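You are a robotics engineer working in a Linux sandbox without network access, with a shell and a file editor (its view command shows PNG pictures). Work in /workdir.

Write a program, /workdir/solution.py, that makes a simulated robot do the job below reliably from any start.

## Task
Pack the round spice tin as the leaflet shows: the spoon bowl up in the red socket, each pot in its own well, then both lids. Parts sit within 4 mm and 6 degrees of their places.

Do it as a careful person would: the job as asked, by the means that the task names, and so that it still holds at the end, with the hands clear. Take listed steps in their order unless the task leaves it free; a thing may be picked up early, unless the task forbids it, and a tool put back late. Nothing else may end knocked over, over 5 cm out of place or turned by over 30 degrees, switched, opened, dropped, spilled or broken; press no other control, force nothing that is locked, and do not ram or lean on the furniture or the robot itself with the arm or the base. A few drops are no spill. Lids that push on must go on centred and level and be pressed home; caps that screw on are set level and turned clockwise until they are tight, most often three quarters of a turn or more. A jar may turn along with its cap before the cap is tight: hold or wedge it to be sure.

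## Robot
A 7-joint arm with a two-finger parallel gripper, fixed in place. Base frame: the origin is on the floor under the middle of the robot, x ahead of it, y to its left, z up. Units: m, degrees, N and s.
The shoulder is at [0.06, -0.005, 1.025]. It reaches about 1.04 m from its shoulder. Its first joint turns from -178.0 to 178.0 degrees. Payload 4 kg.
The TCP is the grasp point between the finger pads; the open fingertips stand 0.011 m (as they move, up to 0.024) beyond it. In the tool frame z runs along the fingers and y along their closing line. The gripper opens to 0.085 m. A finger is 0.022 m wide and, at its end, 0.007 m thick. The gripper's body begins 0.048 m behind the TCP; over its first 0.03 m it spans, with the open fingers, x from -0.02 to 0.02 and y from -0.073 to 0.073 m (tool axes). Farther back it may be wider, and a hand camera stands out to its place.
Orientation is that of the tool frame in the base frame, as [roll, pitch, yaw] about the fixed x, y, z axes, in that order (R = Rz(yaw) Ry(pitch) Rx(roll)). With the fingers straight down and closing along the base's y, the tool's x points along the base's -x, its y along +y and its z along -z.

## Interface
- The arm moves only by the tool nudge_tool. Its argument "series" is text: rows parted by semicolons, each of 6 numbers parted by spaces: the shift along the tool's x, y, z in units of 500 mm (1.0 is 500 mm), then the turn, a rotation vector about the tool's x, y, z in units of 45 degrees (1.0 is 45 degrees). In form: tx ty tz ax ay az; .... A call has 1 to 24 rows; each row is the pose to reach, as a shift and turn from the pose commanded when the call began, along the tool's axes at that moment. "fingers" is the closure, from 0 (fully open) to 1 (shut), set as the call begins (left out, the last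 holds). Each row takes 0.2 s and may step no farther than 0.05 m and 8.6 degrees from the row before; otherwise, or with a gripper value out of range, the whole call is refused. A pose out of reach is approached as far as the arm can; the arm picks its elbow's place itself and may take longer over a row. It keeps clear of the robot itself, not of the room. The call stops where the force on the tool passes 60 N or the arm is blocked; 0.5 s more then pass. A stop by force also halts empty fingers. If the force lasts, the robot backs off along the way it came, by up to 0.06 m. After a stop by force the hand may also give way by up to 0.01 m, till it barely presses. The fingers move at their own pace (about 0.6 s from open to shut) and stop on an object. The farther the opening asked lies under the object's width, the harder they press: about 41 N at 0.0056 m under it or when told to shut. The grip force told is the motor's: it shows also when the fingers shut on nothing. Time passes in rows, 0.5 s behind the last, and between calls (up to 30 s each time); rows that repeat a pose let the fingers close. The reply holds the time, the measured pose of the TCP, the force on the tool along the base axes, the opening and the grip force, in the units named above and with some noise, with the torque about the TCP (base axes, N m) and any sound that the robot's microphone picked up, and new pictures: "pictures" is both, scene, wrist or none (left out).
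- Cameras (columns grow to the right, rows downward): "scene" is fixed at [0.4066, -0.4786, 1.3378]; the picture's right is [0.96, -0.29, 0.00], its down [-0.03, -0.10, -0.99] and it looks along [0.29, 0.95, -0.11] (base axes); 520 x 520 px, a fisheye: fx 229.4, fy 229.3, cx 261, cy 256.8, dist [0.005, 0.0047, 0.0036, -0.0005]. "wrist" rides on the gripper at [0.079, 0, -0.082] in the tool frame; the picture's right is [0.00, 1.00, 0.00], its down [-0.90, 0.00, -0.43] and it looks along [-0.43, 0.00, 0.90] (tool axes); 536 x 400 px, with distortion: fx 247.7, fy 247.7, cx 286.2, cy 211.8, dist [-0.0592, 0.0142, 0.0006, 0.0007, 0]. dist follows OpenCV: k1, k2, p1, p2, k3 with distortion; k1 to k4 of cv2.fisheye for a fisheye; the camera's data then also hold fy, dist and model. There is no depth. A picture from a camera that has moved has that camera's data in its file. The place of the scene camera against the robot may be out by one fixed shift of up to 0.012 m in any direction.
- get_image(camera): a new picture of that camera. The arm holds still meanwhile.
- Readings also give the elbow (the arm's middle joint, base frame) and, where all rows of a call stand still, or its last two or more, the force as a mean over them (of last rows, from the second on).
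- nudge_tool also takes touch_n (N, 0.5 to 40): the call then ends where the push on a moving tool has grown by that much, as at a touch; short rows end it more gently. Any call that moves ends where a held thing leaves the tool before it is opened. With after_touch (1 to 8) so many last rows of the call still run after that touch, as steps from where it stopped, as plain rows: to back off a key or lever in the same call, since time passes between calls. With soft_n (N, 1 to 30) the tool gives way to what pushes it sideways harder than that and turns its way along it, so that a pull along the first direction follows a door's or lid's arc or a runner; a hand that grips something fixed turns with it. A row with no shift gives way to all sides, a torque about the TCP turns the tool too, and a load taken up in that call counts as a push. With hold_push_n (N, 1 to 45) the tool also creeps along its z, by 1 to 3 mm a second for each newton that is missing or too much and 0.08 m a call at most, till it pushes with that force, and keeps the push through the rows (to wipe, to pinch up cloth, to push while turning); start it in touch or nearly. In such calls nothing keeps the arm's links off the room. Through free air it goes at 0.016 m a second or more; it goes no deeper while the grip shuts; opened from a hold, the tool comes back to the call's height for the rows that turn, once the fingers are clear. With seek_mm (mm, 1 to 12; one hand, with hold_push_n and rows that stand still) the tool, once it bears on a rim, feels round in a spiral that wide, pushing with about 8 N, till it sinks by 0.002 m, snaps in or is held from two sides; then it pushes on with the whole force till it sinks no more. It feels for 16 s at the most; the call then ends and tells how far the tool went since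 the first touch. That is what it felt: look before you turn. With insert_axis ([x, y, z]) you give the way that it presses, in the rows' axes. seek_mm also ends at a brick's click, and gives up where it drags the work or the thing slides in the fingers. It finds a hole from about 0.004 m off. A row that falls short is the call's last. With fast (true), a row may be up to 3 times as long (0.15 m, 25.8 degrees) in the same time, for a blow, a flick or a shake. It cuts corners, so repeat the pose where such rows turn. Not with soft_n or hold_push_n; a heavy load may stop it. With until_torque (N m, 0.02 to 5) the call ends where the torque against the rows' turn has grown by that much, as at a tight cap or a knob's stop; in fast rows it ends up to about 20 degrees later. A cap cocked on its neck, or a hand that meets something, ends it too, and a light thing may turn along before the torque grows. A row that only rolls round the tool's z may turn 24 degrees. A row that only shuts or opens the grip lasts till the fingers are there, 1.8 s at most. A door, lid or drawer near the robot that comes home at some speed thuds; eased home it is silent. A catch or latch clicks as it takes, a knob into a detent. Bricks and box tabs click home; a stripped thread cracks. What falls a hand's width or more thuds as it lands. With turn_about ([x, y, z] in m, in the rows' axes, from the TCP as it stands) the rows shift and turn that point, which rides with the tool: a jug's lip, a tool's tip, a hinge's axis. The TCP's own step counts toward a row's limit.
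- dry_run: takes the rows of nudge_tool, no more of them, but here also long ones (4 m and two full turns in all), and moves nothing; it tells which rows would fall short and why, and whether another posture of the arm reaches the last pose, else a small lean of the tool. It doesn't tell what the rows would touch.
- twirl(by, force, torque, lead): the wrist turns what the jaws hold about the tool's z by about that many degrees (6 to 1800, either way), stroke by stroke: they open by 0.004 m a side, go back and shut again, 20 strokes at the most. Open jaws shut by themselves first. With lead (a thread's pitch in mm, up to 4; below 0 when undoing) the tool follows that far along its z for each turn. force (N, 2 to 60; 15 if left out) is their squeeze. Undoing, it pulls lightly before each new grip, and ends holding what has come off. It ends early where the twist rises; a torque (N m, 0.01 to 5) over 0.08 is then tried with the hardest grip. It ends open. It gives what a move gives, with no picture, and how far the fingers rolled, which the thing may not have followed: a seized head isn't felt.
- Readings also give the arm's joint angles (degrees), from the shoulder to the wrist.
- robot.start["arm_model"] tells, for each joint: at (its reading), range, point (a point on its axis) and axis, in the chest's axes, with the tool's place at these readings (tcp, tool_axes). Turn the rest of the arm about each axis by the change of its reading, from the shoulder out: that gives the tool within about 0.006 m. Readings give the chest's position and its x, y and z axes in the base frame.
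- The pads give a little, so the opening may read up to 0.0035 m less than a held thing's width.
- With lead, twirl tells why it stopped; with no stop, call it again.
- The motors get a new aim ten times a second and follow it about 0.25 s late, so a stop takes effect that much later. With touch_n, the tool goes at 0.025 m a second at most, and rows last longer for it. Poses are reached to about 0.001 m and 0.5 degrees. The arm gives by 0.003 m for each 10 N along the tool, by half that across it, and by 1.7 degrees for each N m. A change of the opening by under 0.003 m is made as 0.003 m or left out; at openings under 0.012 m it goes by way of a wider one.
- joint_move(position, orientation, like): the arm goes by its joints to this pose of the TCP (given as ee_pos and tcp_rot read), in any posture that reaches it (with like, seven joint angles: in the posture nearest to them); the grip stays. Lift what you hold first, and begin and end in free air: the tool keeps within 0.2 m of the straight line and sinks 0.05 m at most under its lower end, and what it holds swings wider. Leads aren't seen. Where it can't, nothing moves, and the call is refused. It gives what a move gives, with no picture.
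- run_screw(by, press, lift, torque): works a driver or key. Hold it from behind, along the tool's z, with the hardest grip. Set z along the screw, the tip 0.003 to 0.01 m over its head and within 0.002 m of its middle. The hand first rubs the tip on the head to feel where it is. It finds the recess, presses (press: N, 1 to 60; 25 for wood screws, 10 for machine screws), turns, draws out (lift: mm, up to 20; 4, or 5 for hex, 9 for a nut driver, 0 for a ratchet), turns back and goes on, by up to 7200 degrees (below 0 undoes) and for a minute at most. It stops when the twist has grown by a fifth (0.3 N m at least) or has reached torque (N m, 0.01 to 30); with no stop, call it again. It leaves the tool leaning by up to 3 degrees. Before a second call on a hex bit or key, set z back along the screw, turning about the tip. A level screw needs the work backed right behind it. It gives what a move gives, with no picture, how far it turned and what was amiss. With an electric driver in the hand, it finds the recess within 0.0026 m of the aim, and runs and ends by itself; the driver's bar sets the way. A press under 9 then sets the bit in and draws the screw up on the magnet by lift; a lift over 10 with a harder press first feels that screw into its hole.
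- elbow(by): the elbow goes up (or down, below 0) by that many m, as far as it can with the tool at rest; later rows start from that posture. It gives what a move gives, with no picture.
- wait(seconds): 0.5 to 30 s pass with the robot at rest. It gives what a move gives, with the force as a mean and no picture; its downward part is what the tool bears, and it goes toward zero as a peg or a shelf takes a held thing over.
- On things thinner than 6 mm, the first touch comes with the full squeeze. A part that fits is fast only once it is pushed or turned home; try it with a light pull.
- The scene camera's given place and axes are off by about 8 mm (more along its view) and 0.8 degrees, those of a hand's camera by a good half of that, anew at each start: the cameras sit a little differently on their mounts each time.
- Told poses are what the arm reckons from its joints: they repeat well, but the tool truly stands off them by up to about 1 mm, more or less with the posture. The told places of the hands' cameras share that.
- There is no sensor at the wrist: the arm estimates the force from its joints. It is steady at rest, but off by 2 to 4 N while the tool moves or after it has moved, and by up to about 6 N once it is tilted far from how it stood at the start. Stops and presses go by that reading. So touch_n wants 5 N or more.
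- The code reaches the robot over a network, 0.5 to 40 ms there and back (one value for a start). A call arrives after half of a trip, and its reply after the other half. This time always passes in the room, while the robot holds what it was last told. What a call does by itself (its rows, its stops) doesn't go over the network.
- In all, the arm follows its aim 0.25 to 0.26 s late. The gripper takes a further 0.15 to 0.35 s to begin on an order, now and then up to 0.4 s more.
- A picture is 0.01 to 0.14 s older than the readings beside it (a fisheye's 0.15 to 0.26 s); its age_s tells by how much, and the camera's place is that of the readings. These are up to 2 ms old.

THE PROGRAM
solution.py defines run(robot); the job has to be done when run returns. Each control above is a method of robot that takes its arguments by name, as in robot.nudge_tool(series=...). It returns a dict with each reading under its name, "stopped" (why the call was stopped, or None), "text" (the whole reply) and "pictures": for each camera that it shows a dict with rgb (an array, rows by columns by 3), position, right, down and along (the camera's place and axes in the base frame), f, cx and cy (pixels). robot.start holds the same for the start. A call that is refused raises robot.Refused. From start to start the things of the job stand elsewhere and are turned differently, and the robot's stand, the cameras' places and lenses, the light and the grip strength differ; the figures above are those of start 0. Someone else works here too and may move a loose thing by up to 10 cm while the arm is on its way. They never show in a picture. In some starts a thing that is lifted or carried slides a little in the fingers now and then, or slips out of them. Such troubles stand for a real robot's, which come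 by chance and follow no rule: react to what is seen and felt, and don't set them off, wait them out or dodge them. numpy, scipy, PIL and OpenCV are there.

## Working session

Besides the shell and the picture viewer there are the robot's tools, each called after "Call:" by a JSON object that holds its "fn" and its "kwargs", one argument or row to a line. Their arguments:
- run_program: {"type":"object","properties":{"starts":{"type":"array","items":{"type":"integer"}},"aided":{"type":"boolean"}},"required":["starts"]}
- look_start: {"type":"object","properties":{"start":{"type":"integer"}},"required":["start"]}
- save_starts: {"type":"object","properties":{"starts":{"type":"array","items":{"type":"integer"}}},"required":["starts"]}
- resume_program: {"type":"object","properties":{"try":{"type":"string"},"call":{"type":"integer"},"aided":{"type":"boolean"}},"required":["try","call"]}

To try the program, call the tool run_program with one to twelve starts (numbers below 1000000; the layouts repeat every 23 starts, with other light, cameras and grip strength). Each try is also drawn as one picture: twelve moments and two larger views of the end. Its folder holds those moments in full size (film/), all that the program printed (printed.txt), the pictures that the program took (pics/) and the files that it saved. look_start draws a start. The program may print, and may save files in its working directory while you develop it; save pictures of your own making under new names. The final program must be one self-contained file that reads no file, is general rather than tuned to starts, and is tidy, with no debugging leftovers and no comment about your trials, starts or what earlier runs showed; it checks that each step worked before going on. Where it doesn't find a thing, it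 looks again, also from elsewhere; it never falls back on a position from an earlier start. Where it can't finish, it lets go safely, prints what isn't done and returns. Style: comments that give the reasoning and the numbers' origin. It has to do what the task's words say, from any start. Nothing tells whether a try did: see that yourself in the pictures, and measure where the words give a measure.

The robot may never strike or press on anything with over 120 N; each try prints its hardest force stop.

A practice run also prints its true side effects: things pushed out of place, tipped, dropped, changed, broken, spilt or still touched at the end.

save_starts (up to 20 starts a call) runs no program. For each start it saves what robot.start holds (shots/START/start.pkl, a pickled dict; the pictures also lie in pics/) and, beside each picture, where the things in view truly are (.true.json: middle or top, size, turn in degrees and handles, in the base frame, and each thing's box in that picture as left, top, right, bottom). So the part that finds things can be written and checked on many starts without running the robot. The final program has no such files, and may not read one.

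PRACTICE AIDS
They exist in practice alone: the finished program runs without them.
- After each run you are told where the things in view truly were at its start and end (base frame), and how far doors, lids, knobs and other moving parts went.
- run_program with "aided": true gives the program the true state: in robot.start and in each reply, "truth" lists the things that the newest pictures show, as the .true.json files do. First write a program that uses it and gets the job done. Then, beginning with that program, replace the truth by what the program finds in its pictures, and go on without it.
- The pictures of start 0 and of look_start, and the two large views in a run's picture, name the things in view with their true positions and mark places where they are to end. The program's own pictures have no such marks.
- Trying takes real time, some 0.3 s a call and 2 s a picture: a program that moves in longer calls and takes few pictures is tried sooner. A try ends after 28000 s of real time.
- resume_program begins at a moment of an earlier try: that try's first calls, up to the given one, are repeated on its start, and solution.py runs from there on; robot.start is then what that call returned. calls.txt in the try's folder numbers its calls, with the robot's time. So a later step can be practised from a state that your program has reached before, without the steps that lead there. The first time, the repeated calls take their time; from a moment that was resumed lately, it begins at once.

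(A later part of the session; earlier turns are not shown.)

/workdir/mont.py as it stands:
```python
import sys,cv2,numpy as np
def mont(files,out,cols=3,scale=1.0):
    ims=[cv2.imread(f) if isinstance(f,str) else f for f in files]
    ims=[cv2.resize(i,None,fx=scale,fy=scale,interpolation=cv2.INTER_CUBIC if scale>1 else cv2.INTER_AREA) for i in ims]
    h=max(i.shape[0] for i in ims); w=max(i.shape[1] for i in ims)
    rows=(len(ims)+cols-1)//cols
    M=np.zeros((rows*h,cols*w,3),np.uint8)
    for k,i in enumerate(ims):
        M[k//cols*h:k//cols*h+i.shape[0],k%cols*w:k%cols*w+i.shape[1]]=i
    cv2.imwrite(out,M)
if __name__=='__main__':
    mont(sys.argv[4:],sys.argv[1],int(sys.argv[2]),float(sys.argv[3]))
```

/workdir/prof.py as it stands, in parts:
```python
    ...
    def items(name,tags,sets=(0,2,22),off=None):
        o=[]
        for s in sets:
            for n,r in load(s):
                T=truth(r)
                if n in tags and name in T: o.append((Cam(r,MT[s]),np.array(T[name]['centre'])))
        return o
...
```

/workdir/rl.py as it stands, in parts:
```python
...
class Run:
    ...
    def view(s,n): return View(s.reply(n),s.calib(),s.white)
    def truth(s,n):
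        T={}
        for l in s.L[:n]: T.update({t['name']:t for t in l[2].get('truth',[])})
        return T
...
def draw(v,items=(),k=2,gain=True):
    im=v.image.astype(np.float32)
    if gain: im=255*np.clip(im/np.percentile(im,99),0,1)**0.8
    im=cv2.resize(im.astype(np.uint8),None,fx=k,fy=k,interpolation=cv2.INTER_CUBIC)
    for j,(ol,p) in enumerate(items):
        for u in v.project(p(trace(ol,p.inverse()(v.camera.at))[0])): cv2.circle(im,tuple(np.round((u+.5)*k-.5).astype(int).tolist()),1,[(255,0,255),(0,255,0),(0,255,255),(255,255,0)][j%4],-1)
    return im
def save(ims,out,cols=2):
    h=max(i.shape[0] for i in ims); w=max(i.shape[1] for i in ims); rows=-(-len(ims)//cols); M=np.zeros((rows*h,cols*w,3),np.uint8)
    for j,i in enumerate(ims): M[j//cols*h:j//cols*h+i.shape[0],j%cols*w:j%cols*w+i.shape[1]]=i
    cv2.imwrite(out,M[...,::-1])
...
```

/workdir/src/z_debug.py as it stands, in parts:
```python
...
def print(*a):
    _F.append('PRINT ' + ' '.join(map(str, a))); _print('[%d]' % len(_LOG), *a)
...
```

```bash
cd /workdir && cat src/f_job.py
```

```text
# ----------------------------------------------------------------------------------------- the job

# Looks over the table, 0.36 m above it, with the camera straight down; and from elsewhere.
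SURVEYS = [[Pose(np.array([x, y, z]), attitude(0, lean)) for y in ys] for x, z, lean, ys in (
    (0.52, 1.14, 24, (-0.15, 0.12, 0.42)), (0.54, 1.07, 22, (0.47, 0.26, 0.02, -0.24)))]


def aim(point, distance, side, lean, high=12):
    """The tool pose whose camera has the point that many degrees over its axis, clear of the fingers."""
    axes = attitude(side, lean)
    return Pose(point - axes @ (distance * turn('y', high - CAMERA_TILT) @ UP + CAMERA), axes)


class Job:
    def __init__(self, robot):
        self.arm, self.scene = Arm(robot), Scene()
        self.mount, self.white = upright((0, 0, 0)), None
        self.held = self.grip = None        # the thing in the hand, and the tool's pose in its frame
        self.prepared = False

    # ----------------------------------------------------------------------------------- travelling

    def load_points(self, tool):
        return (tool @ self.grip.inverse())(trace(KINDS[self.held].held, UP + unit(0))[0])

    def allowed(self, tool):
        """For poses on the way: within reach, and with hand and load off the leaflet."""
        points = tool(hand_points(self.arm.gap))
        if self.held:
            points = np.r_[points, self.load_points(tool)]
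        return reachable(tool) and (not self.scene.leaflet or self.scene.off_leaflet(points) > 0.015)

    def aloft(self, tool):
        return self.scene.aloft(tool, self.held, self.grip) if self.scene.tin else tool

    def lift(self):
        high = self.aloft(self.arm.tool)
        if high.at[2] > self.arm.tool.at[2] + 0.005:
            self.arm.move(high, step=0.02, allowed=reachable)

    def travel(self, tool, **options):
        """Straight up first, then across to over that pose. A hand that leans far swings round righted."""
        self.lift()
        for end in (self.arm.tool, tool):
            if abs(leaning(end)) > 47:
                self.arm.move(self.aloft(Pose(end.at, attitude(heading(end), 0))), allowed=self.allowed)
        self.arm.move(self.aloft(tool), allowed=self.allowed, **options)

    # -------------------------------------------------------------------------------------- looking

    def view(self):
        view = View(self.arm.reply, self.mount, self.white)
        self.white = view.white
        return view

    def look_from(self, tool):
        self.travel(tool, gap=None if self.held else OPEN, picture=True)
        return self.view()

    def look_down(self, point, side=0):
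        """From 0.24 m straight above the point; a held thing keeps the hand's lean."""
        side += azimuth(point)
        if not self.held:
            return self.look_from(aim(point, 0.24, side, CAMERA_TILT - 12))
        axes = turn('z', side - heading(self.arm.tool)) @ self.arm.tool.axes
        return self.without_load(self.look_from(Pose(point + 0.28 * UP - axes @ CAMERA - 0.03 * unit(side), axes)))

    def without_load(self, view):
        if self.held in (None, 'clear lid'):
            return view
        return view.variant(seen=~view.covered(self.load_points(view.tool)))

    def prepare(self):
        """Calibrates the camera and finds everything."""
        scene = self.scene
        self.arm.unfold(SURVEYS[0][1])
        # The mount shows only when the hand turns and leans, so it also circles the table's middle.
        circle = [aim(np.array([0.6, 0.12, scene.board]), 0.33, side, lean) for side, lean in
                  ((0, 30), (70, 30), (140, 0), (70, 0), (0, -5), (-70, 30), (-130, 0))]
        replies = []
        for tool in [SURVEYS[0][k] for k in (1, 0, 2)] + circle:
            self.look_from(tool)
            replies.append(self.arm.reply)
        self.mount, meetings = calibrate([View(reply, upright((0, 0, 0)), self.white) for reply in replies])
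        if meetings < 100:
            raise Trouble('the hand camera could not be calibrated')
        advance = camera_advance([View(reply, self.mount, self.white) for reply in replies], self.arm.gap)
        self.mount = self.mount @ upright(advance * UP)
        views = [View(reply, self.mount, self.white) for reply in replies[:3]]
        scene.find_leaflet(views)
        scene.find_tin(views, WORK_AREA)
        self.locate_tin()
        scene.board = scene.tin.at[2] - TIN_HEIGHT
        for name in ('spoon', 'red', 'clear lid', 'steel lid'):
            scene.find(views, name, WORK_AREA)
        self.prepared = True

    def locate_tin(self, first_side=0):
        """Measures the tin's place and turn from straight above it; gives that view."""
        scene = self.scene
        for attempt, side in enumerate((first_side, 0, 60, -60, 0, 90)):
            if scene.tin:
                was = scene.tin.at
                view = self.look_down(was - 0.07 * UP, side)
                if scene.find_tin([view], square(was, 0.13)):
                    if level(scene.tin.at - was) < 0.02 and scene.orient_tin(view):
                        return view
                    continue
            if not self.held:
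                scene.find_tin([self.look_from(tool) for tool in SURVEYS[attempt % 2]], WORK_AREA)
        raise Trouble('the tin was not found')

    def locate(self, name):
        """Finds a thing where it was, else near there, else anywhere; gives views of it from above."""
        scene, handled = self.scene, name in self.scene.homes
        for survey in SURVEYS + [None]:
            for _ in range(3):
                if name not in scene.poses:
                    break
                was = scene.poses.pop(name).at
                views = [self.look_down(was)]
                if handled:     # it may lie at any height and slope, which only slanting looks show
                    views += [self.look_from(aim(was, 0.2, azimuth(was) + side, -25, 8)) for side in (-135, 135)]
                if scene.find(views, name, square(was, 0.13)) and level(scene.poses[name].at - was) < 0.03:
                    return views
            if survey:
                scene.find([self.look_from(tool) for tool in survey], name, WORK_AREA)
        raise Trouble('it was not found')

    def follow_load(self, view):
        """Measures how the held thing sits in the fingers, in which it may have slid or turned."""
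        kind, pose = KINDS[self.held], view.tool @ self.grip.inverse()
        if kind is SPOON:
            if self.arm.gap < kind.width / 2 and abs(self.grip.axes[1, 1]) > 0.7:     # it has turned onto its faces
                pose = pose @ upright((0, 0, 0), -90)
            across = 0.001 * np.abs(view.tool.axes[:, 1] @ pose.axes)
            pose, score = fit([view.brass()], kind.held, pose, across + 0.002 * UP, (4, 4, 0),
                              blurs=(2, 1, 1, 1, 0, 0, 0, 0))
        else:
            # One picture shows depth and tilt less well than the grasp did, unless they have changed:
            # it can sink in the fingers, or swing about them, 10 mm up the knob.
            pose = pose @ upright((0, 0, 0), heading(view.tool) - bearing(pose.axes[:, 0]))
            still, score = fit([view], kind.held, pose, (0.001, 0.0005, 0), blurs=(1, 0, 0, 0, 0))
            slid, better = fit([view], kind.held, pose, (0.0007, 0.0007, 0.003), (2, 5, 0), kind.knob + 0.01)
            pose, score = (slid, better) if better > score + 0.05 else (still, score)
        if score > 0.28:
            self.grip = pose.inverse() @ view.tool
        return score > 0.28

    # --------------------------------------------------------------------------- picking and placing

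    def pick(self, name):
        """Finds a thing and lifts it; gives the pose in which it was found."""
        scene = self.scene
        views = self.locate(name)
        grip, gap = scene.plan_grasp(name)
        if grip is None:
            if name == 'spoon' and scene.poses[name].tilt > FALLEN:
                self.drag_spoon()
            raise Trouble('there was no room or reach for the hand')
        tool = scene.poses[name] @ grip
        self.travel(scene.aloft(tool, name, grip), gap=gap)
        # A last look with the fingertips just over it: it may have been moved meanwhile.
        over = 0.045 if scene.poses[name].tilt > FALLEN else 0.032
        self.arm.move(tool.shifted(over * UP), step=0.025, picture=True)
        if not scene.confirm(views + [self.view()], name):
            raise Trouble('it was not where it had been seen')
        pose = scene.poses[name]
        scene.homes.setdefault(name, pose)
        tool = pose @ grip
        self.arm.move(tool.shifted((over - 0.008) * UP))
        self.arm.feel(tool, 10)
        if np.linalg.norm(self.arm.tool.at - tool.at) > 0.005:
            raise Trouble('the fingers met something on the way down')
        self.arm.grip(KINDS[name].width)
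        held = self.arm.tool.inverse() @ scene.poses.pop(name)
        self.held, self.grip = name, Pose(held.at * (1, 0, 1), held.axes).inverse()     # the pads centre it
        self.lift()
        return pose

    def line_up(self, name):
        """Brings the held thing over its place, with both seen in one picture; gives the tool's goal."""
        scene = self.scene
        for _ in range(4):
            tool, cost = scene.plan_placing(name, self.grip, scene.goal(name))
            if cost == np.inf:
                raise Trouble('there is no room or reach for the hand')
            short = 0.06 if name == 'steel lid' else 0       # it hides the tin, so look from short of it
            view = self.look_from(tool.shifted(-short * unit(heading(tool))))
            self.follow_load(view)
            if not scene.follow_tin(self.without_load(view), 0 if short else 0.001):
                self.locate_tin()
                continue
            tool, cost = scene.plan_placing(name, self.grip, scene.goal(name), [heading(tool)])
            if cost < np.inf:
                return tool
        raise Trouble('it could not be lined up')

    def place(self, name):
        scene, kind = self.scene, KINDS[name]

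        def before_entry(tool, clear):
            return tool.at_height((scene.goal(name) @ self.grip).at[2] + kind.entry + clear)

        # If it catches on an edge it is lifted, lined up afresh, and tried a little to the side.
        for aside in ((0, 0), (0, 0), (0.0015, 0), (-0.0015, 0), (0, 0.0015), (0, -0.0015)):
            tool = self.line_up(name)
            self.arm.move(self.aloft(tool), allowed=reachable)
            self.arm.feel(before_entry(tool, 0.007), 10)
            if self.arm.tool.at[2] > before_entry(tool, 0.015).at[2]:
                continue
            if kind is SPOON:       # its tip swings easily, and shows best just over the socket
                self.arm.move(self.arm.tool, picture=True)
                view = self.view()
                if not (self.follow_load(view) and scene.follow_tin(view)):
                    continue
                tool, cost = scene.plan_placing(name, self.grip, scene.goal(name))
                if cost == np.inf:
                    continue
            tool = tool.shifted(np.r_[aside, 0])
            self.arm.move(before_entry(tool, 0.005), step=0.01)
            self.arm.feel(tool if kind is SPOON else tool.shifted(-0.006 * UP))
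            if self.arm.tool.at[2] < tool.at[2] + kind.slack:
                if kind is STEEL_LID:
                    self.arm.press()
                return self.let_go()
        raise Trouble('it would not go in')

    def let_go(self, spare=RELEASE):
        name = self.held
        self.scene.poses[name] = upright((self.arm.tool @ self.grip.inverse()).at)
        self.held = self.grip = None
        self.arm.fingers(KINDS[name].width + spare)
        self.lift()

    def put_down(self):
        """Sets the held thing down where it or one like it stood at first; failing that, right below."""
        scene, kind = self.scene, KINDS[self.held]
        tool, cost = cheapest(scene.plan_placing(self.held, self.grip, home, least=0.005)
                              for name, home in scene.homes.items() if KINDS[name] is kind)
        if cost < np.inf:
            self.travel(tool)
        else:
            tool = self.arm.tool
        self.arm.feel(tool.at_height(scene.board))
        self.let_go(2 * RELEASE)

    # ------------------------------------------------------------------------------ setting to rights

    def stand_pot(self):
        """Stands up a pot that was taken lying.

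        It tips over only past 48 degrees, so it may be let go up to 30 short of upright, which
        keeps the hand's lean moderate.
        """
        lean = leaning(self.grip)
        short = np.sign(lean) * np.clip(abs(lean) - 50, 0, 30)
        self.grip = Pose(np.zeros(3), spin(-short * self.grip.axes[:, 1])) @ self.grip
        self.put_down()

    def drag_spoon(self):
        """Draws a fallen spoon 5 cm toward the most room, pressing on its bowl with the shut fingers."""
        scene, spoon, hand = self.scene, self.scene.poses['spoon'], hand_points(0)
        way = max(0.05 * unit(np.arange(0.0, 360, 15)),
                  key=lambda way: sum(scene.room(spoon.shifted(part * way), BOWL, 'spoon') for part in (0.3, 1)))
        tools = [Pose(spoon.at, attitude(side, lean)) @ upright(-fingertip(0) * UP)
                 for lean in (0, 15, -15) for side in range(0, 360, 20)]
        tool, cost = cheapest((tool, sum(scene.strain(end, hand, 'spoon', spoon.inverse() @ tool, 0.001)
                                         for end in (tool, tool.shifted(way))) + abs(leaning(tool))) for tool in tools)
        if cost < np.inf:
            self.travel(tool, gap=0)
            self.arm.move(tool.shifted(0.03 * UP), step=0.025)
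            self.arm.feel(tool.at_height(scene.board))
            scene.poses['spoon'] = spoon.shifted(way)
            self.arm.move(self.arm.tool.shifted(way), step=0.01)
            self.lift()

    def lay_spoon(self):
        """Lays a spoon that was taken by its handle on top of its rest, with the bowl standing out.

        Up there a hand that leans by 70 degrees can take it by the bowl, as the socket needs.
        """
        scene, hand, grips = self.scene, hand_points(0.028), (self.grip, grip_pose(SPOON, 0, -20))
        spots = [Pose(scene.rest.at + 0.034 * unit(side) + 0.002 * UP, turn('zyz', (180, 90, side)))
                 for side in np.arange(0.0, 360, 10)]
        spot, cost = cheapest((spot, scene.strain(spot @ grips[1], hand, 'spoon', grips[1], 0.001)
                               + scene.strain((spot @ grips[0]).shifted(0.008 * UP), hand, 'spoon', grips[0], 0.001))
                              for spot in spots)
        if cost == np.inf:
            raise Trouble('there is no room or reach for the hand')
        tool = spot @ self.grip
        self.travel(tool)
        self.arm.move(tool.shifted(0.015 * UP), step=0.025)
        self.arm.feel(tool.shifted(-0.005 * UP))
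        self.let_go(0)

    def settle_spoon(self):
        """Whether the spoon stands in the socket. It can lean there by 9 degrees, and is then set upright."""
        scene = self.scene
        for tries_left in (3, 2, 1, 0):
            self.locate_tin()
            tool, cost = cheapest(scene.plan_placing('spoon', grip_pose(SPOON, 0, lean), scene.goal('spoon'))
                                  for lean in (-10, -5, 0))
            grip = scene.goal('spoon').inverse() @ tool
            view = self.look_from(tool)
            if not scene.follow_tin(view):
                continue
            goal = scene.goal('spoon')
            inward, centred = goal.axes[:, 0], goal.shifted(SPOON_PLAY * goal.axes[:, 0])
            pose, score = best_of(fit([view.brass()], SPOON.outline, centred @ upright((0, 0, 0), yaw),
                                      (0.0012, 0.0012, 0), (4, 4, 10), -0.022) for yaw in (0, 45, 90, -45))
            if score < 0.33:
                return False
            # The socket's mouth lets the bowl stand 2 mm off; each degree of lean adds 0.4 mm.
            if level(pose.at - centred.at) < 0.0037:
                return True
            if tries_left and cost < np.inf:
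                # Led inward and back out by its bowl, its handle is wiped upright on the socket's sides.
                off = (pose.at - goal.at) @ inward
                tool = (goal @ grip).shifted(max(off, 0) * inward)
                self.travel(tool, gap=SPOON.width + RELEASE)
                self.arm.move(tool.shifted(0.02 * UP), step=0.025)
                self.arm.feel(tool, 10)
                self.arm.grip(SPOON.width)
                for bowl in (2 * SPOON_PLAY, 0):
                    self.arm.move(tool.shifted((bowl - off) * inward + 0.0015 * UP), step=0.002)
                self.arm.fingers(SPOON.width + RELEASE)
        raise Trouble('it leans in the socket')

    def recover(self):
        """Leaves the hand empty and high."""
        if self.held and self.arm.holding:
            return self.put_down()
        if self.held:       # it fell, so the search begins under the hand
            self.scene.poses[self.held] = upright(self.arm.tool.at).at_height(self.scene.homes[self.held].at[2])
        self.held = self.grip = None
        if self.arm.reply['finger_force'] > 1:
            self.arm.fingers(max(self.arm.gap, SPOON.width) + RELEASE)
        self.lift()

    # ---------------------------------------------------------------------------------------- steps

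    def check(self, name):
        """Looks over a placed lid or all placed pots. What isn't seated, seen from two sides, is to be done again."""
        scene = self.scene
        doubts = [pot for pot in scene.packed if pot in WELLS] if name in WELLS else [name]
        for side in (0, 70):
            view = self.locate_tin(side) if name in WELLS else self.look_down(scene.tin.at - 0.07 * UP, side)
            if name == 'clear lid':
                scene.follow_tin(view)
            doubts = [thing for thing in doubts if not scene.seated(view, thing)]
            if not doubts:
                return
        self.reopen(doubts)

    def reopen(self, names):
        for name in names:
            self.scene.packed.remove(name)
            self.scene.poses[name] = self.scene.goal(name)
        raise Trouble('not in place: ' + ', '.join(names))

    def pack(self, name):
        """One attempt at a step; for a thing that has fallen over, it may end with putting it to rights."""
        scene = self.scene
        if name == 'spoon' and name in scene.homes and self.settle_spoon():
            return scene.packed.append(name)
        if name == 'clear lid' and name not in scene.homes and not self.settle_spoon():      # before it is covered
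            self.reopen(['spoon'])
        if self.pick(name).tilt > FALLEN:
            if name != 'spoon':
                return self.stand_pot()
            if abs(leaning(self.grip)) > FALLEN:
                return self.lay_spoon()
        self.place(name)
        if name == 'spoon' and not self.settle_spoon():
            raise Trouble('it is not in the socket')
        scene.packed.append(name)
        if name != 'spoon':
            self.check(name)

    def open_steps(self):
        return [name for name in STEPS if name not in self.scene.packed]


def run(robot):
    job, attempts = Job(robot), Counter()

    def attempt(label, action, *arguments):
        try:
            action(*arguments)
        except (Trouble, robot.Refused) as trouble:
            print('%s: %s' % (label, trouble))
            return False
        return True

    while job.open_steps():
        step = job.open_steps()[0] if job.prepared else 'first look'
        attempts[step] += 1
        if attempts[step] > 10:
            break
        if not (attempt(step, job.pack, step) if job.prepared else attempt(step, job.prepare)):
            any(attempt('letting go', job.recover) for _ in range(3))
    attempt('withdrawing', job.travel, SURVEYS[0][1])
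    print('Not done: %s.' % ', '.join(job.open_steps()) if job.open_steps() else 'The tin is packed and closed.')
```

```bash
cd /workdir && cat src/z_debug.py x_spoon.py rl.py sm.py t15.py ed.py; ls runs | tail -12
```

```text
# ---- development wrapper (not part of the final program)
import pickle as _pk, traceback as _tb, time as _time
_TN = {'spoon': 'brass spice spoon', 'clear lid': 'clear inner lid', 'steel lid': 'steel tin lid', 'tin': 'round spice tin', **{c: c + ' spice pot' for c in WELLS}}
_LOG, _T, _F = [], {}, []
class _Rob:
    def __init__(s, r): s.r = r; s.start = r.start; s.Refused = r.Refused
    def __getattr__(s, k):
        def f(**kw):
            rep = getattr(s.r, k)(**kw)
            import inspect
            where = '>'.join(fr.function for fr in inspect.stack(0)[1:12][::-1] if fr.function not in ('w', 'run', '_run', 'send', '<listcomp>', '<module>', '_run_code', '_run_module_as_main', 'travel', 'look_from', 'pack', 'attempt', '<genexpr>'))
            keep = dict(rep)
            if rep.get('pictures'): keep['pictures'] = {c: {**p, 'rgb': cv2.imencode('.png', np.asarray(p['rgb'], np.uint8), [16, 1])[1]} for c, p in rep['pictures'].items()}
            _LOG.append((k, kw, keep, where))
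            _T.update({t['name']: t for t in rep.get('truth', [])})
            _F.append('%d %s t%.1f %s gap%.1f F%s %s %s %s' % (len(_LOG), where, rep.get('time_s', 0), rep.get('ee_pos'), 1000 * rep.get('finger_gap', 0), rep.get('force'), rep.get('stopped') or '', rep.get('sound', ''), 'PIC' if rep.get('pictures') else ''))
            return rep
        return f
def _err(name, pose, foot):
    t = _T.get(_TN[name])
    if not t or 'foot_top_z' not in t: return ''
    mid = pose((0, 0, t['size'][2] / 2 - foot))
    return '%s tilt %.0f/%d' % (np.round((mid - t['centre']) * 1000, 1), pose.tilt, t['tilt'])
def _watch(cls, fn, after):
    old = getattr(cls, fn)
    def w(self, *a, **k):
        r = old(self, *a, **k); _F.append('   %s %s' % (fn, after(self, r, *a))); return r
    setattr(cls, fn, w)
_watch(Scene, 'confirm', lambda s, r, v, n: '%s %s %s' % (n, r, _err(n, s.poses[n], KINDS[n].foot)))
_watch(Scene, 'find', lambda s, r, v, n, a: '%s %s %s' % (n, r, _err(n, s.poses[n], KINDS[n].foot) if n in s.poses else ''))
_watch(Scene, 'follow_tin', lambda s, r, *a: '%s %s' % (r, _err('tin', s.tin, TIN_HEIGHT)))
_watch(Scene, 'orient_tin', lambda s, r, *a: '%s %s yaw %.1f/%s' % (r, _err('tin', s.tin, TIN_HEIGHT), wrap(bearing(s.tin.axes[:, 0]) + 90), _T.get(_TN['tin'], {}).get('yaw')))
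_watch(Scene, 'plan_grasp', lambda s, r, n: '%s lean %.0f twist %.0f gap %.3f' % (n, leaning(r[0]), twist(s.poses[n] @ r[0]), r[1]) if r[0] else 'None')
_watch(Job, 'follow_load', lambda s, r, v: '%s %s %s' % (s.held, r, _err(s.held, v.tool @ s.grip.inverse(), KINDS[s.held].foot)))
_watch(Scene, 'seated', lambda s, r, v, n: '%s %s' % (n, r))
def _spoon(s):
    t = _T.get(_TN['spoon'])
    if not t: return ''
    q = s.scene.tin.inverse()(t['centre']) * 1000
    return 'x %.1f y %.1f tilt %d yaw %.0f' % (q[0] - 78, q[1], t['tilt'], wrap(t['yaw'] - bearing(s.scene.tin.axes[:, 0]) - 90))
_watch(Job, 'settle_spoon', lambda s, r: '%s %s' % (r, _spoon(s)))
_watch(Scene, 'find_fallen', lambda s, r, v, n, a: '%s %s' % (n, _err(n, r[n], KINDS[n].foot) if r else None))
_fit = fit
def fit(views, outline, pose, *a, **k):
    r = _fit(views, outline, pose, *a, **k)
    import sys
    who = sys._getframe(1).f_code.co_name
    if who in ('confirm', 'follow_tin', 'orient_tin', 'follow_load', 'seated', 'settle_spoon'):
        _F.append('      fit %s %.2f %s %s' % (who, r[1], np.round((pose.inverse() @ r[0]).at * 1000, 1), np.round(rotvec((pose.inverse() @ r[0]).axes), 1)))
    return r
_print = print
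def print(*a):
    _F.append('PRINT ' + ' '.join(map(str, a))); _print('[%d]' % len(_LOG), *a)
_run = run
def run(robot):
    try: _run(_Rob(robot))
    except Exception: print(_tb.format_exc()[-900:])
    finally:
        if getattr(robot, 'replay', False) is not True:
            _pk.dump(({k: v for k, v in robot.start.items() if k != 'pictures'}, _LOG), open('log.pkl', 'wb')); open('full.txt', 'w').write('\n'.join(_F) + '\n')
def _until(job, name, n=5):
    for k in range(n):
        try:
            job.pack(name)
            if name in job.scene.packed: return k + 1
        except Trouble as e:
            print(name, e)
            try: job.recover()
            except Trouble as e: print('recover', e); job.recover()
    return 0
def _run(robot):
    job = Job(robot); job.prepare(); sc = job.scene
    rng = np.random.default_rng(int(robot.start['ee_pos'][0] * 1e4))
    flip = 0
    old = Scene.confirm
    def conf(s, v, n):
        r = old(s, v, n)
        if n not in s.homes and flip: s.homes[n] = s.poses[n]; s.poses[n] = s.poses[n] @ upright((0, 0, 0), 45)
        return r
    Scene.confirm = conf
    for k in range(4):
        n = _until(job, 'spoon', 6)
        print('RES', k, 'flip' * flip * (k == 0), 'attempts', n, _spoon(job), 'tin', _T[_TN['tin']]['centre'][:2])
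        if not n or k == 3: break
        sc.packed.clear()
        tool = cheapest(sc.plan_placing('spoon', grip_pose(SPOON, 0, lean), sc.goal('spoon')) for lean in (-10, -5, 0))[0]
        job.travel(tool, gap=0.023); job.arm.feel(tool, 10); job.arm.fingers(0); job.arm.holding = False
        job.held, job.grip = 'spoon', sc.goal('spoon').inverse() @ job.arm.tool
        home = sc.homes['spoon'].shifted(np.r_[rng.normal(0, 0.002, 2), 0.018 + rng.uniform(0.005, 0.03)])
        t = Pose(home.at, attitude(rng.uniform(-30, 30), 0) @ job.grip.axes.T) @ job.grip
        try: job.travel(t); job.arm.move(t, allowed=reachable)
        except Trouble as e: print('own', e)
        job.arm.fingers(0.03); job.arm.fingers(0); job.recover()
        print('fell', _T[_TN['spoon']]['centre'], _T[_TN['spoon']]['tilt'])
"""helpers on new-style logs"""
import pickle,glob,cv2,numpy as np
from core import *
from mont import mont
np.set_printoptions(precision=2,suppress=True,linewidth=200)
TN = {'spoon': 'brass spice spoon', 'clear lid': 'clear inner lid', 'steel lid': 'steel tin lid', 'tin': 'round spice tin', **{c: c + ' spice pot' for c in WELLS}}
class Run:
    def __init__(s,name):
        s.dir=sorted(glob.glob('/workdir/runs/%s'%name) or glob.glob('/workdir/runs/%s*'%name))[0]; s.start,s.L=pickle.load(open(s.dir+'/log.pkl','rb')); s.pics=[i+1 for i,l in enumerate(s.L) if l[2].get('pictures')]; s._m=None
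    def reply(s,n):
        r=dict(s.L[n-1][2]); r['pictures']={c:{**p,'rgb':cv2.imdecode(p['rgb'],1)} for c,p in r['pictures'].items()}; return r
    def where(s,n): return s.L[n-1][3]
    def calib(s):
        if s._m is None:
            import os
            f=s.dir+'/mount.pkl'
            if os.path.exists(f): a,b,s.white=pickle.load(open(f,'rb')); s._m=Pose(a,b)
            else:
                I=upright((0,0,0)); w=View(s.reply(s.pics[0]),I).white
                s._m=calibrate([View(s.reply(n),I,w) for n in s.pics[:10]])[0]; s.white=w; pickle.dump((s._m.at,s._m.axes,w),open(f,'wb'))
        return s._m
    def view(s,n): return View(s.reply(n),s.calib(),s.white)
    def truth(s,n):
        T={}
        for l in s.L[:n]: T.update({t['name']:t for t in l[2].get('truth',[])})
        return T
    def tpose(s,n,name):
        t=s.truth(n)[TN[name]]; foot=TIN_HEIGHT if name=='tin' else KINDS[name].foot
        return upright(np.array(t['centre'])+(foot-t['size'][2]/2)*UP,t.get('yaw',0)+(-90 if name=='tin' else 90))
def draw(v,items=(),k=2,gain=True):
    im=v.image.astype(np.float32)
    if gain: im=255*np.clip(im/np.percentile(im,99),0,1)**0.8
    im=cv2.resize(im.astype(np.uint8),None,fx=k,fy=k,interpolation=cv2.INTER_CUBIC)
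    for j,(ol,p) in enumerate(items):
        for u in v.project(p(trace(ol,p.inverse()(v.camera.at))[0])): cv2.circle(im,tuple(np.round((u+.5)*k-.5).astype(int).tolist()),1,[(255,0,255),(0,255,0),(0,255,255),(255,255,0)][j%4],-1)
    return im
def save(ims,out,cols=2):
    h=max(i.shape[0] for i in ims); w=max(i.shape[1] for i in ims); rows=-(-len(ims)//cols); M=np.zeros((rows*h,cols*w,3),np.uint8)
    for j,i in enumerate(ims): M[j//cols*h:j//cols*h+i.shape[0],j%cols*w:j%cols*w+i.shape[1]]=i
    cv2.imwrite(out,M[...,::-1])
def runs(*prefixes):
    for d in sorted(sum([glob.glob('/workdir/runs/%s*'%a) for a in prefixes],[])): yield d.split('/')[-1],Run(d.split('/')[-1])
import sys,re
from rl import *
for d in sorted(sum([glob.glob('/workdir/runs/%s*'%a) for a in sys.argv[1:]],[])):
    name=d.split('/')[-1]; R=Run(name)
    N=len(R.L); out=name+' '
    if any('truth' in l[2] for l in R.L):
        for n in STEPS:
            last=max([i for i,l in enumerate(R.L) if any(t['name']==TN[n] for t in l[2].get('truth',[]))],default=None)
            if last is None: out+=' %s ?'%n[:3]; continue
            T=R.truth(last+1); t=T[TN[n]]; sc=Scene(); sc.tin=R.tpose(last+1,'tin'); g=sc.goal(n); p=R.tpose(last+1,n)
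            out+=' %s %.1f/%.0f/%d'%(n[:3],1000*level(p.at-g.at),1000*(p.at-g.at)[2],t['tilt'])+('y%.0f'%wrap(bearing(p.axes[:,0])-bearing(g.axes[:,0])) if n=='spoon' else '')
    print(out)
    txt=open(d+'/full.txt').read(); o='    '
    for k in ('confirm','follow_tin','orient_tin','follow_load','seated','settle_spoon'):
        v=sorted(float(x) for x in re.findall(r'fit %s (\S+)'%k,txt)); o+=' %s %s'%(k,v[:3])
    print(o)
import sys
from rl import *
R=Run(sys.argv[1]); a,b=int(sys.argv[2]),int(sys.argv[3]); name=sys.argv[4] if len(sys.argv)>4 else 'spoon'
for n in range(a,b+1):
    r=R.L[n-1][2]; t=[t for t in r.get('truth',[]) if t['name']==TN[name]]
    tool=tool_pose(r)
    print(n,R.where(n)[-28:],'gap %.1f f %.0f'%(r['finger_gap']*1000,r['finger_force']),'head %.0f lean %.0f'%(heading(tool),leaning(tool)),*([t[0]['centre'],t[0]['yaw'],t[0]['tilt'],'in tool',np.round(tool.inverse()(t[0]['centre'])*1000,1)] if t else []))
import glob
def _f(p,a):
    c=[f for f in sorted(glob.glob('/workdir/src/*.py')) if a in open(f).read()]
    if '/workdir/src/'+p in c: return '/workdir/src/'+p
    assert len(c)==1,(p,a,c); return c[0]
def sub(p,a,b):
    p=_f(p,a); s=open(p).read(); open(p,'w').write(s.replace(a,b))
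def between(p,a,b,new):
    p=_f(p,a); s=open(p).read(); i=s.index(a); j=s.index(b,i) if b else len(s); open(p,'w').write(s[:i]+new+s[j:])
021_start4
021_start9
022_start13
022_start17
022_start4
022_start9
023_start13
023_start4
023_start9
024_start13
024_start4
024_start9
```

```bash
cd /workdir && cat runs/024_start13/full.txt | cut -c1-220 | tail -80
```

```text
70 _until>pick>locate>move t231.6 [0.5988, 0.0277, 0.9228] gap85.2 F[1.3, -3.2, -1.6]   
71 _until>pick>locate>move t234.9 [0.5986, 0.0425, 0.9235] gap85.2 F[-1.2, -0.1, -0.9]   PIC
   find_fallen spoon [-1.5 -1.2  2.7] tilt 86/88
   find spoon True [-1.5 -1.2  2.7] tilt 86/88
   plan_grasp spoon lean -86 twist 38 gap 0.013
72 _until>pick>move t249.9 [0.6405, 0.0415, 0.9619] gap13.2 F[-1.7, -1.4, -0.3]   
73 _until>pick>move t251.9 [0.6406, 0.0417, 0.8584] gap13.2 F[-1.1, 0.6, -0.9]   PIC
      fit confirm 0.62 [-0.5 -0.5  0.1] [ 0.3 -0.9 -0. ]
   confirm spoon True [-1.4 -1.6  2.6] tilt 87/88
74 _until>pick>move t252.9 [0.6409, 0.0408, 0.8505] gap13.2 F[-0.4, -0.8, 0.4]   
75 _until>pick>feel t255.4 [0.6425, 0.041, 0.8351] gap13.2 F[-1.3, -0.7, 0.5] stopped in row 10: the force on the tool changed by as much as was asked; the commanded pose now lies on the row's line, as far along as the t
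PRINT spoon the fingers met something on the way down
76 _until>recover>lift>move t257.1 [0.6425, 0.0413, 0.9215] gap13.2 F[-1.9, -1.8, -0.4]   
77 _until>settle_spoon>locate_tin>look_down>move t259.3 [0.5166, 0.2, 0.947] gap85.2 F[-2.4, -1.2, -0.9]   PIC
      fit orient_tin 0.51 [-0.1 -0.1 -0. ] [0. 0. 0.]
   orient_tin True [ 0.  -1.3  0. ] tilt 0/0 yaw -90.1/-90.0
78 _until>settle_spoon>move t261.3 [0.4981, 0.2225, 0.9222] gap85.2 F[-0.1, -0.6, 1.6]   PIC
      fit follow_tin 0.81 [-0.   0.1  0.2] [0. 0. 0.]
   follow_tin True [ 0.1 -1.4  0. ] tilt 0/0
   settle_spoon False x -145.1 y 186.5 tilt 88 yaw -137
79 _until>pick>locate>look_down>move t263.6 [0.5645, 0.0193, 0.9373] gap85.2 F[-0.7, 0.2, 0.1]   PIC
80 _until>pick>locate>move t268.1 [0.6007, -0.0003, 0.9236] gap85.2 F[-2.4, -0.7, -0.7]   PIC
81 _until>pick>locate>move t273.1 [0.5983, 0.0285, 0.9234] gap85.2 F[-0.7, -3.0, -0.1]   
82 _until>pick>locate>move t276.5 [0.5984, 0.0419, 0.9235] gap85.2 F[-3.1, 0.0, -2.1]   PIC
   find_fallen spoon [-1.5 -1.3  3.1] tilt 86/88
   find spoon True [-1.5 -1.3  3.1] tilt 86/88
   plan_grasp spoon lean -86 twist 39 gap 0.013
83 _until>pick>move t293.8 [0.6412, 0.0414, 0.9619] gap13.2 F[-0.6, -2.1, -0.1]   
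84 _until>pick>move t295.7 [0.6403, 0.0416, 0.8584] gap13.2 F[-0.3, 0.1, -0.2]   PIC
      fit confirm 0.62 [-0.5 -0.3  0. ] [ 0. -1. -0.]
   confirm spoon True [-1.3 -1.5  2.9] tilt 87/88
85 _until>pick>move t296.7 [0.6411, 0.0405, 0.8504] gap13.2 F[-1.6, -1.4, 0.7]   
86 _until>pick>feel t299.1 [0.6415, 0.0409, 0.8353] gap13.2 F[-0.4, -1.2, 1.2] stopped in row 9: the force on the tool changed by as much as was asked; the commanded pose now lies on the row's line, as far along as the t
PRINT spoon the fingers met something on the way down
87 _until>recover>lift>move t300.9 [0.641, 0.0407, 0.9213] gap13.2 F[-1.7, -1.7, -0.4]   
88 _until>settle_spoon>locate_tin>look_down>move t303.0 [0.5172, 0.1998, 0.9481] gap85.2 F[-0.3, -0.7, -0.4]   PIC
      fit orient_tin 0.52 [-0.  -0.1 -0.1] [ 0.  0. -0.]
   orient_tin True [-0.1 -1.3  0. ] tilt 0/0 yaw -90.1/-90.0
89 _until>settle_spoon>move t305.1 [0.4976, 0.2227, 0.9217] gap85.2 F[-0.6, -0.2, 1.7]   PIC
      fit follow_tin 0.82 [0.1 0.1 0.1] [0. 0. 0.]
   follow_tin True [-0.2 -1.4  0. ] tilt 0/0
   settle_spoon False x -145.4 y 186.5 tilt 88 yaw -137
90 _until>pick>locate>look_down>move t307.4 [0.5645, 0.0195, 0.9377] gap85.2 F[-1.1, -0.9, 0.7]   PIC
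91 _until>pick>locate>move t312.0 [0.6002, -0.0003, 0.9236] gap85.2 F[-2.3, 0.6, 2.0]   PIC
92 _until>pick>locate>move t317.0 [0.5994, 0.0273, 0.9236] gap85.2 F[0.7, -2.4, -0.6]   
93 _until>pick>locate>move t320.3 [0.5974, 0.0433, 0.9234] gap85.2 F[-0.9, -0.3, -1.1]   PIC
   find_fallen spoon [-1.3 -1.4  3. ] tilt 86/88
   find spoon True [-1.3 -1.4  3. ] tilt 86/88
   plan_grasp spoon lean -86 twist 38 gap 0.013
94 _until>pick>move t335.2 [0.6421, 0.0401, 0.9618] gap12.8 F[-0.7, -2.0, 0.6]   
95 _until>pick>move t337.2 [0.6403, 0.0418, 0.8581] gap12.8 F[-1.4, -1.2, -0.1]   PIC
      fit confirm 0.63 [-0.4 -0.3 -0.1] [ 0.2 -0.5  0. ]
   confirm spoon True [-1.1 -1.5  2.7] tilt 86/88
96 _until>pick>move t338.2 [0.6418, 0.041, 0.8506] gap12.8 F[-1.7, -1.4, -0.8]   
97 _until>pick>feel t340.6 [0.6417, 0.0408, 0.8353] gap12.8 F[-2.0, -2.3, 1.5] stopped in row 9: the force on the tool changed by as much as was asked; the commanded pose now lies on the row's line, as far along as the t
PRINT spoon the fingers met something on the way down
98 _until>recover>lift>move t342.3 [0.6412, 0.041, 0.9217] gap12.8 F[-0.3, 1.1, -0.5]   
99 _until>settle_spoon>locate_tin>look_down>move t344.4 [0.517, 0.1996, 0.9476] gap85.2 F[-1.5, -1.7, 0.6]   PIC
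      fit orient_tin 0.50 [-0.  -0.2 -0.1] [0. 0. 0.]
   orient_tin True [ 0.1 -1.1 -0. ] tilt 0/0 yaw -90.0/-90.0
100 _until>settle_spoon>move t346.5 [0.4983, 0.2233, 0.9224] gap85.2 F[-0.1, -2.0, 1.2]   PIC
      fit follow_tin 0.82 [-0.   0.3  0.3] [0. 0. 0.]
   follow_tin True [ 0.1 -1.4 -0. ] tilt 0/0
   settle_spoon False x -145.1 y 186.5 tilt 88 yaw -137
101 _until>pick>locate>look_down>move t348.8 [0.5639, 0.0184, 0.9369] gap85.2 F[-2.1, 0.1, 0.7]   PIC
102 _until>pick>locate>move t353.3 [0.6004, 0.0005, 0.9227] gap85.2 F[-3.4, -1.1, 0.5]   PIC
103 _until>pick>locate>move t358.4 [0.5992, 0.0281, 0.9237] gap85.2 F[1.5, -3.1, -0.7]   
104 _until>pick>locate>move t361.8 [0.5981, 0.043, 0.9234] gap85.2 F[-2.2, 0.2, -1.1]   PIC
   find_fallen spoon [-1.3 -1.2  2.9] tilt 86/88
   find spoon True [-1.3 -1.2  2.9] tilt 86/88
   plan_grasp spoon lean -86 twist 38 gap 0.013
105 _until>pick>move t378.1 [0.6411, 0.0403, 0.9611] gap13.2 F[0.3, -1.9, 0.5]   
106 _until>pick>move t380.1 [0.6411, 0.0421, 0.8579] gap13.2 F[-0.8, -1.0, 1.4]   PIC
      fit confirm 0.63 [-0.5 -0.3  0.1] [ 0.3 -0.8 -0. ]
   confirm spoon True [-1.3 -1.4  2.7] tilt 87/88
107 _until>pick>move t381.1 [0.641, 0.0416, 0.8509] gap13.2 F[-2.8, -1.2, 0.0]   
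108 _until>pick>feel t383.6 [0.6418, 0.0412, 0.8353] gap13.2 F[-0.7, 0.0, 1.4] stopped in row 10: the force on the tool changed by as much as was asked; the commanded pose now lies on the row's line, as far along as the 
PRINT spoon the fingers met something on the way down
109 _until>recover>lift>move t385.3 [0.6415, 0.0413, 0.9209] gap13.2 F[0.9, 0.0, -1.0]   
PRINT RES 1  attempts 0 x -145.1 y 186.5 tilt 88 yaw -137 tin [0.568, 0.224]
```

```bash
cd /workdir && python - <<'E'
from rl import *
R=Run('024_start13')
for n in (73,75):
    T=R.truth(n)
    for k,t in T.items():
        if 'spoon' in k or 'rest' in k: print(n,t)
v=R.view(73)
save([draw(v),draw(R.view(R.pics[R.pics.index(73)-3]))],'v/a.png')
E
```

```text
73 {'name': 'brass spice spoon', 'centre': [0.635, 0.036, 0.791], 'size': [0.016, 0.005, 0.058], 'yaw': 133.0, 'tilt': 88, 'foot_top_z': [0.788, 0.794]}
73 {'name': 'spoon rest', 'centre': [0.618, 0.072, 0.8], 'size': [0.04, 0.04, 0.022], 'yaw': -90.0, 'tilt': 0, 'foot_top_z': [0.789, 0.811]}
73 {'name': 'teaspoon', 'centre': [0.795, 0.04, 0.787], 'size': [0.14, 0.029, 0.014], 'yaw': -8.0, 'tilt': 0, 'foot_top_z': [0.78, 0.794], 'handles': [[0.776, 0.042, 0.787]]}
75 {'name': 'brass spice spoon', 'centre': [0.635, 0.036, 0.791], 'size': [0.016, 0.005, 0.058], 'yaw': 133.0, 'tilt': 88, 'foot_top_z': [0.788, 0.794]}
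75 {'name': 'spoon rest', 'centre': [0.619, 0.072, 0.8], 'size': [0.04, 0.04, 0.022], 'yaw': -90.0, 'tilt': 0, 'foot_top_z': [0.789, 0.811]}
75 {'name': 'teaspoon', 'centre': [0.795, 0.04, 0.787], 'size': [0.14, 0.029, 0.014], 'yaw': -8.0, 'tilt': 0, 'foot_top_z': [0.78, 0.794], 'handles': [[0.776, 0.042, 0.787]]}
```

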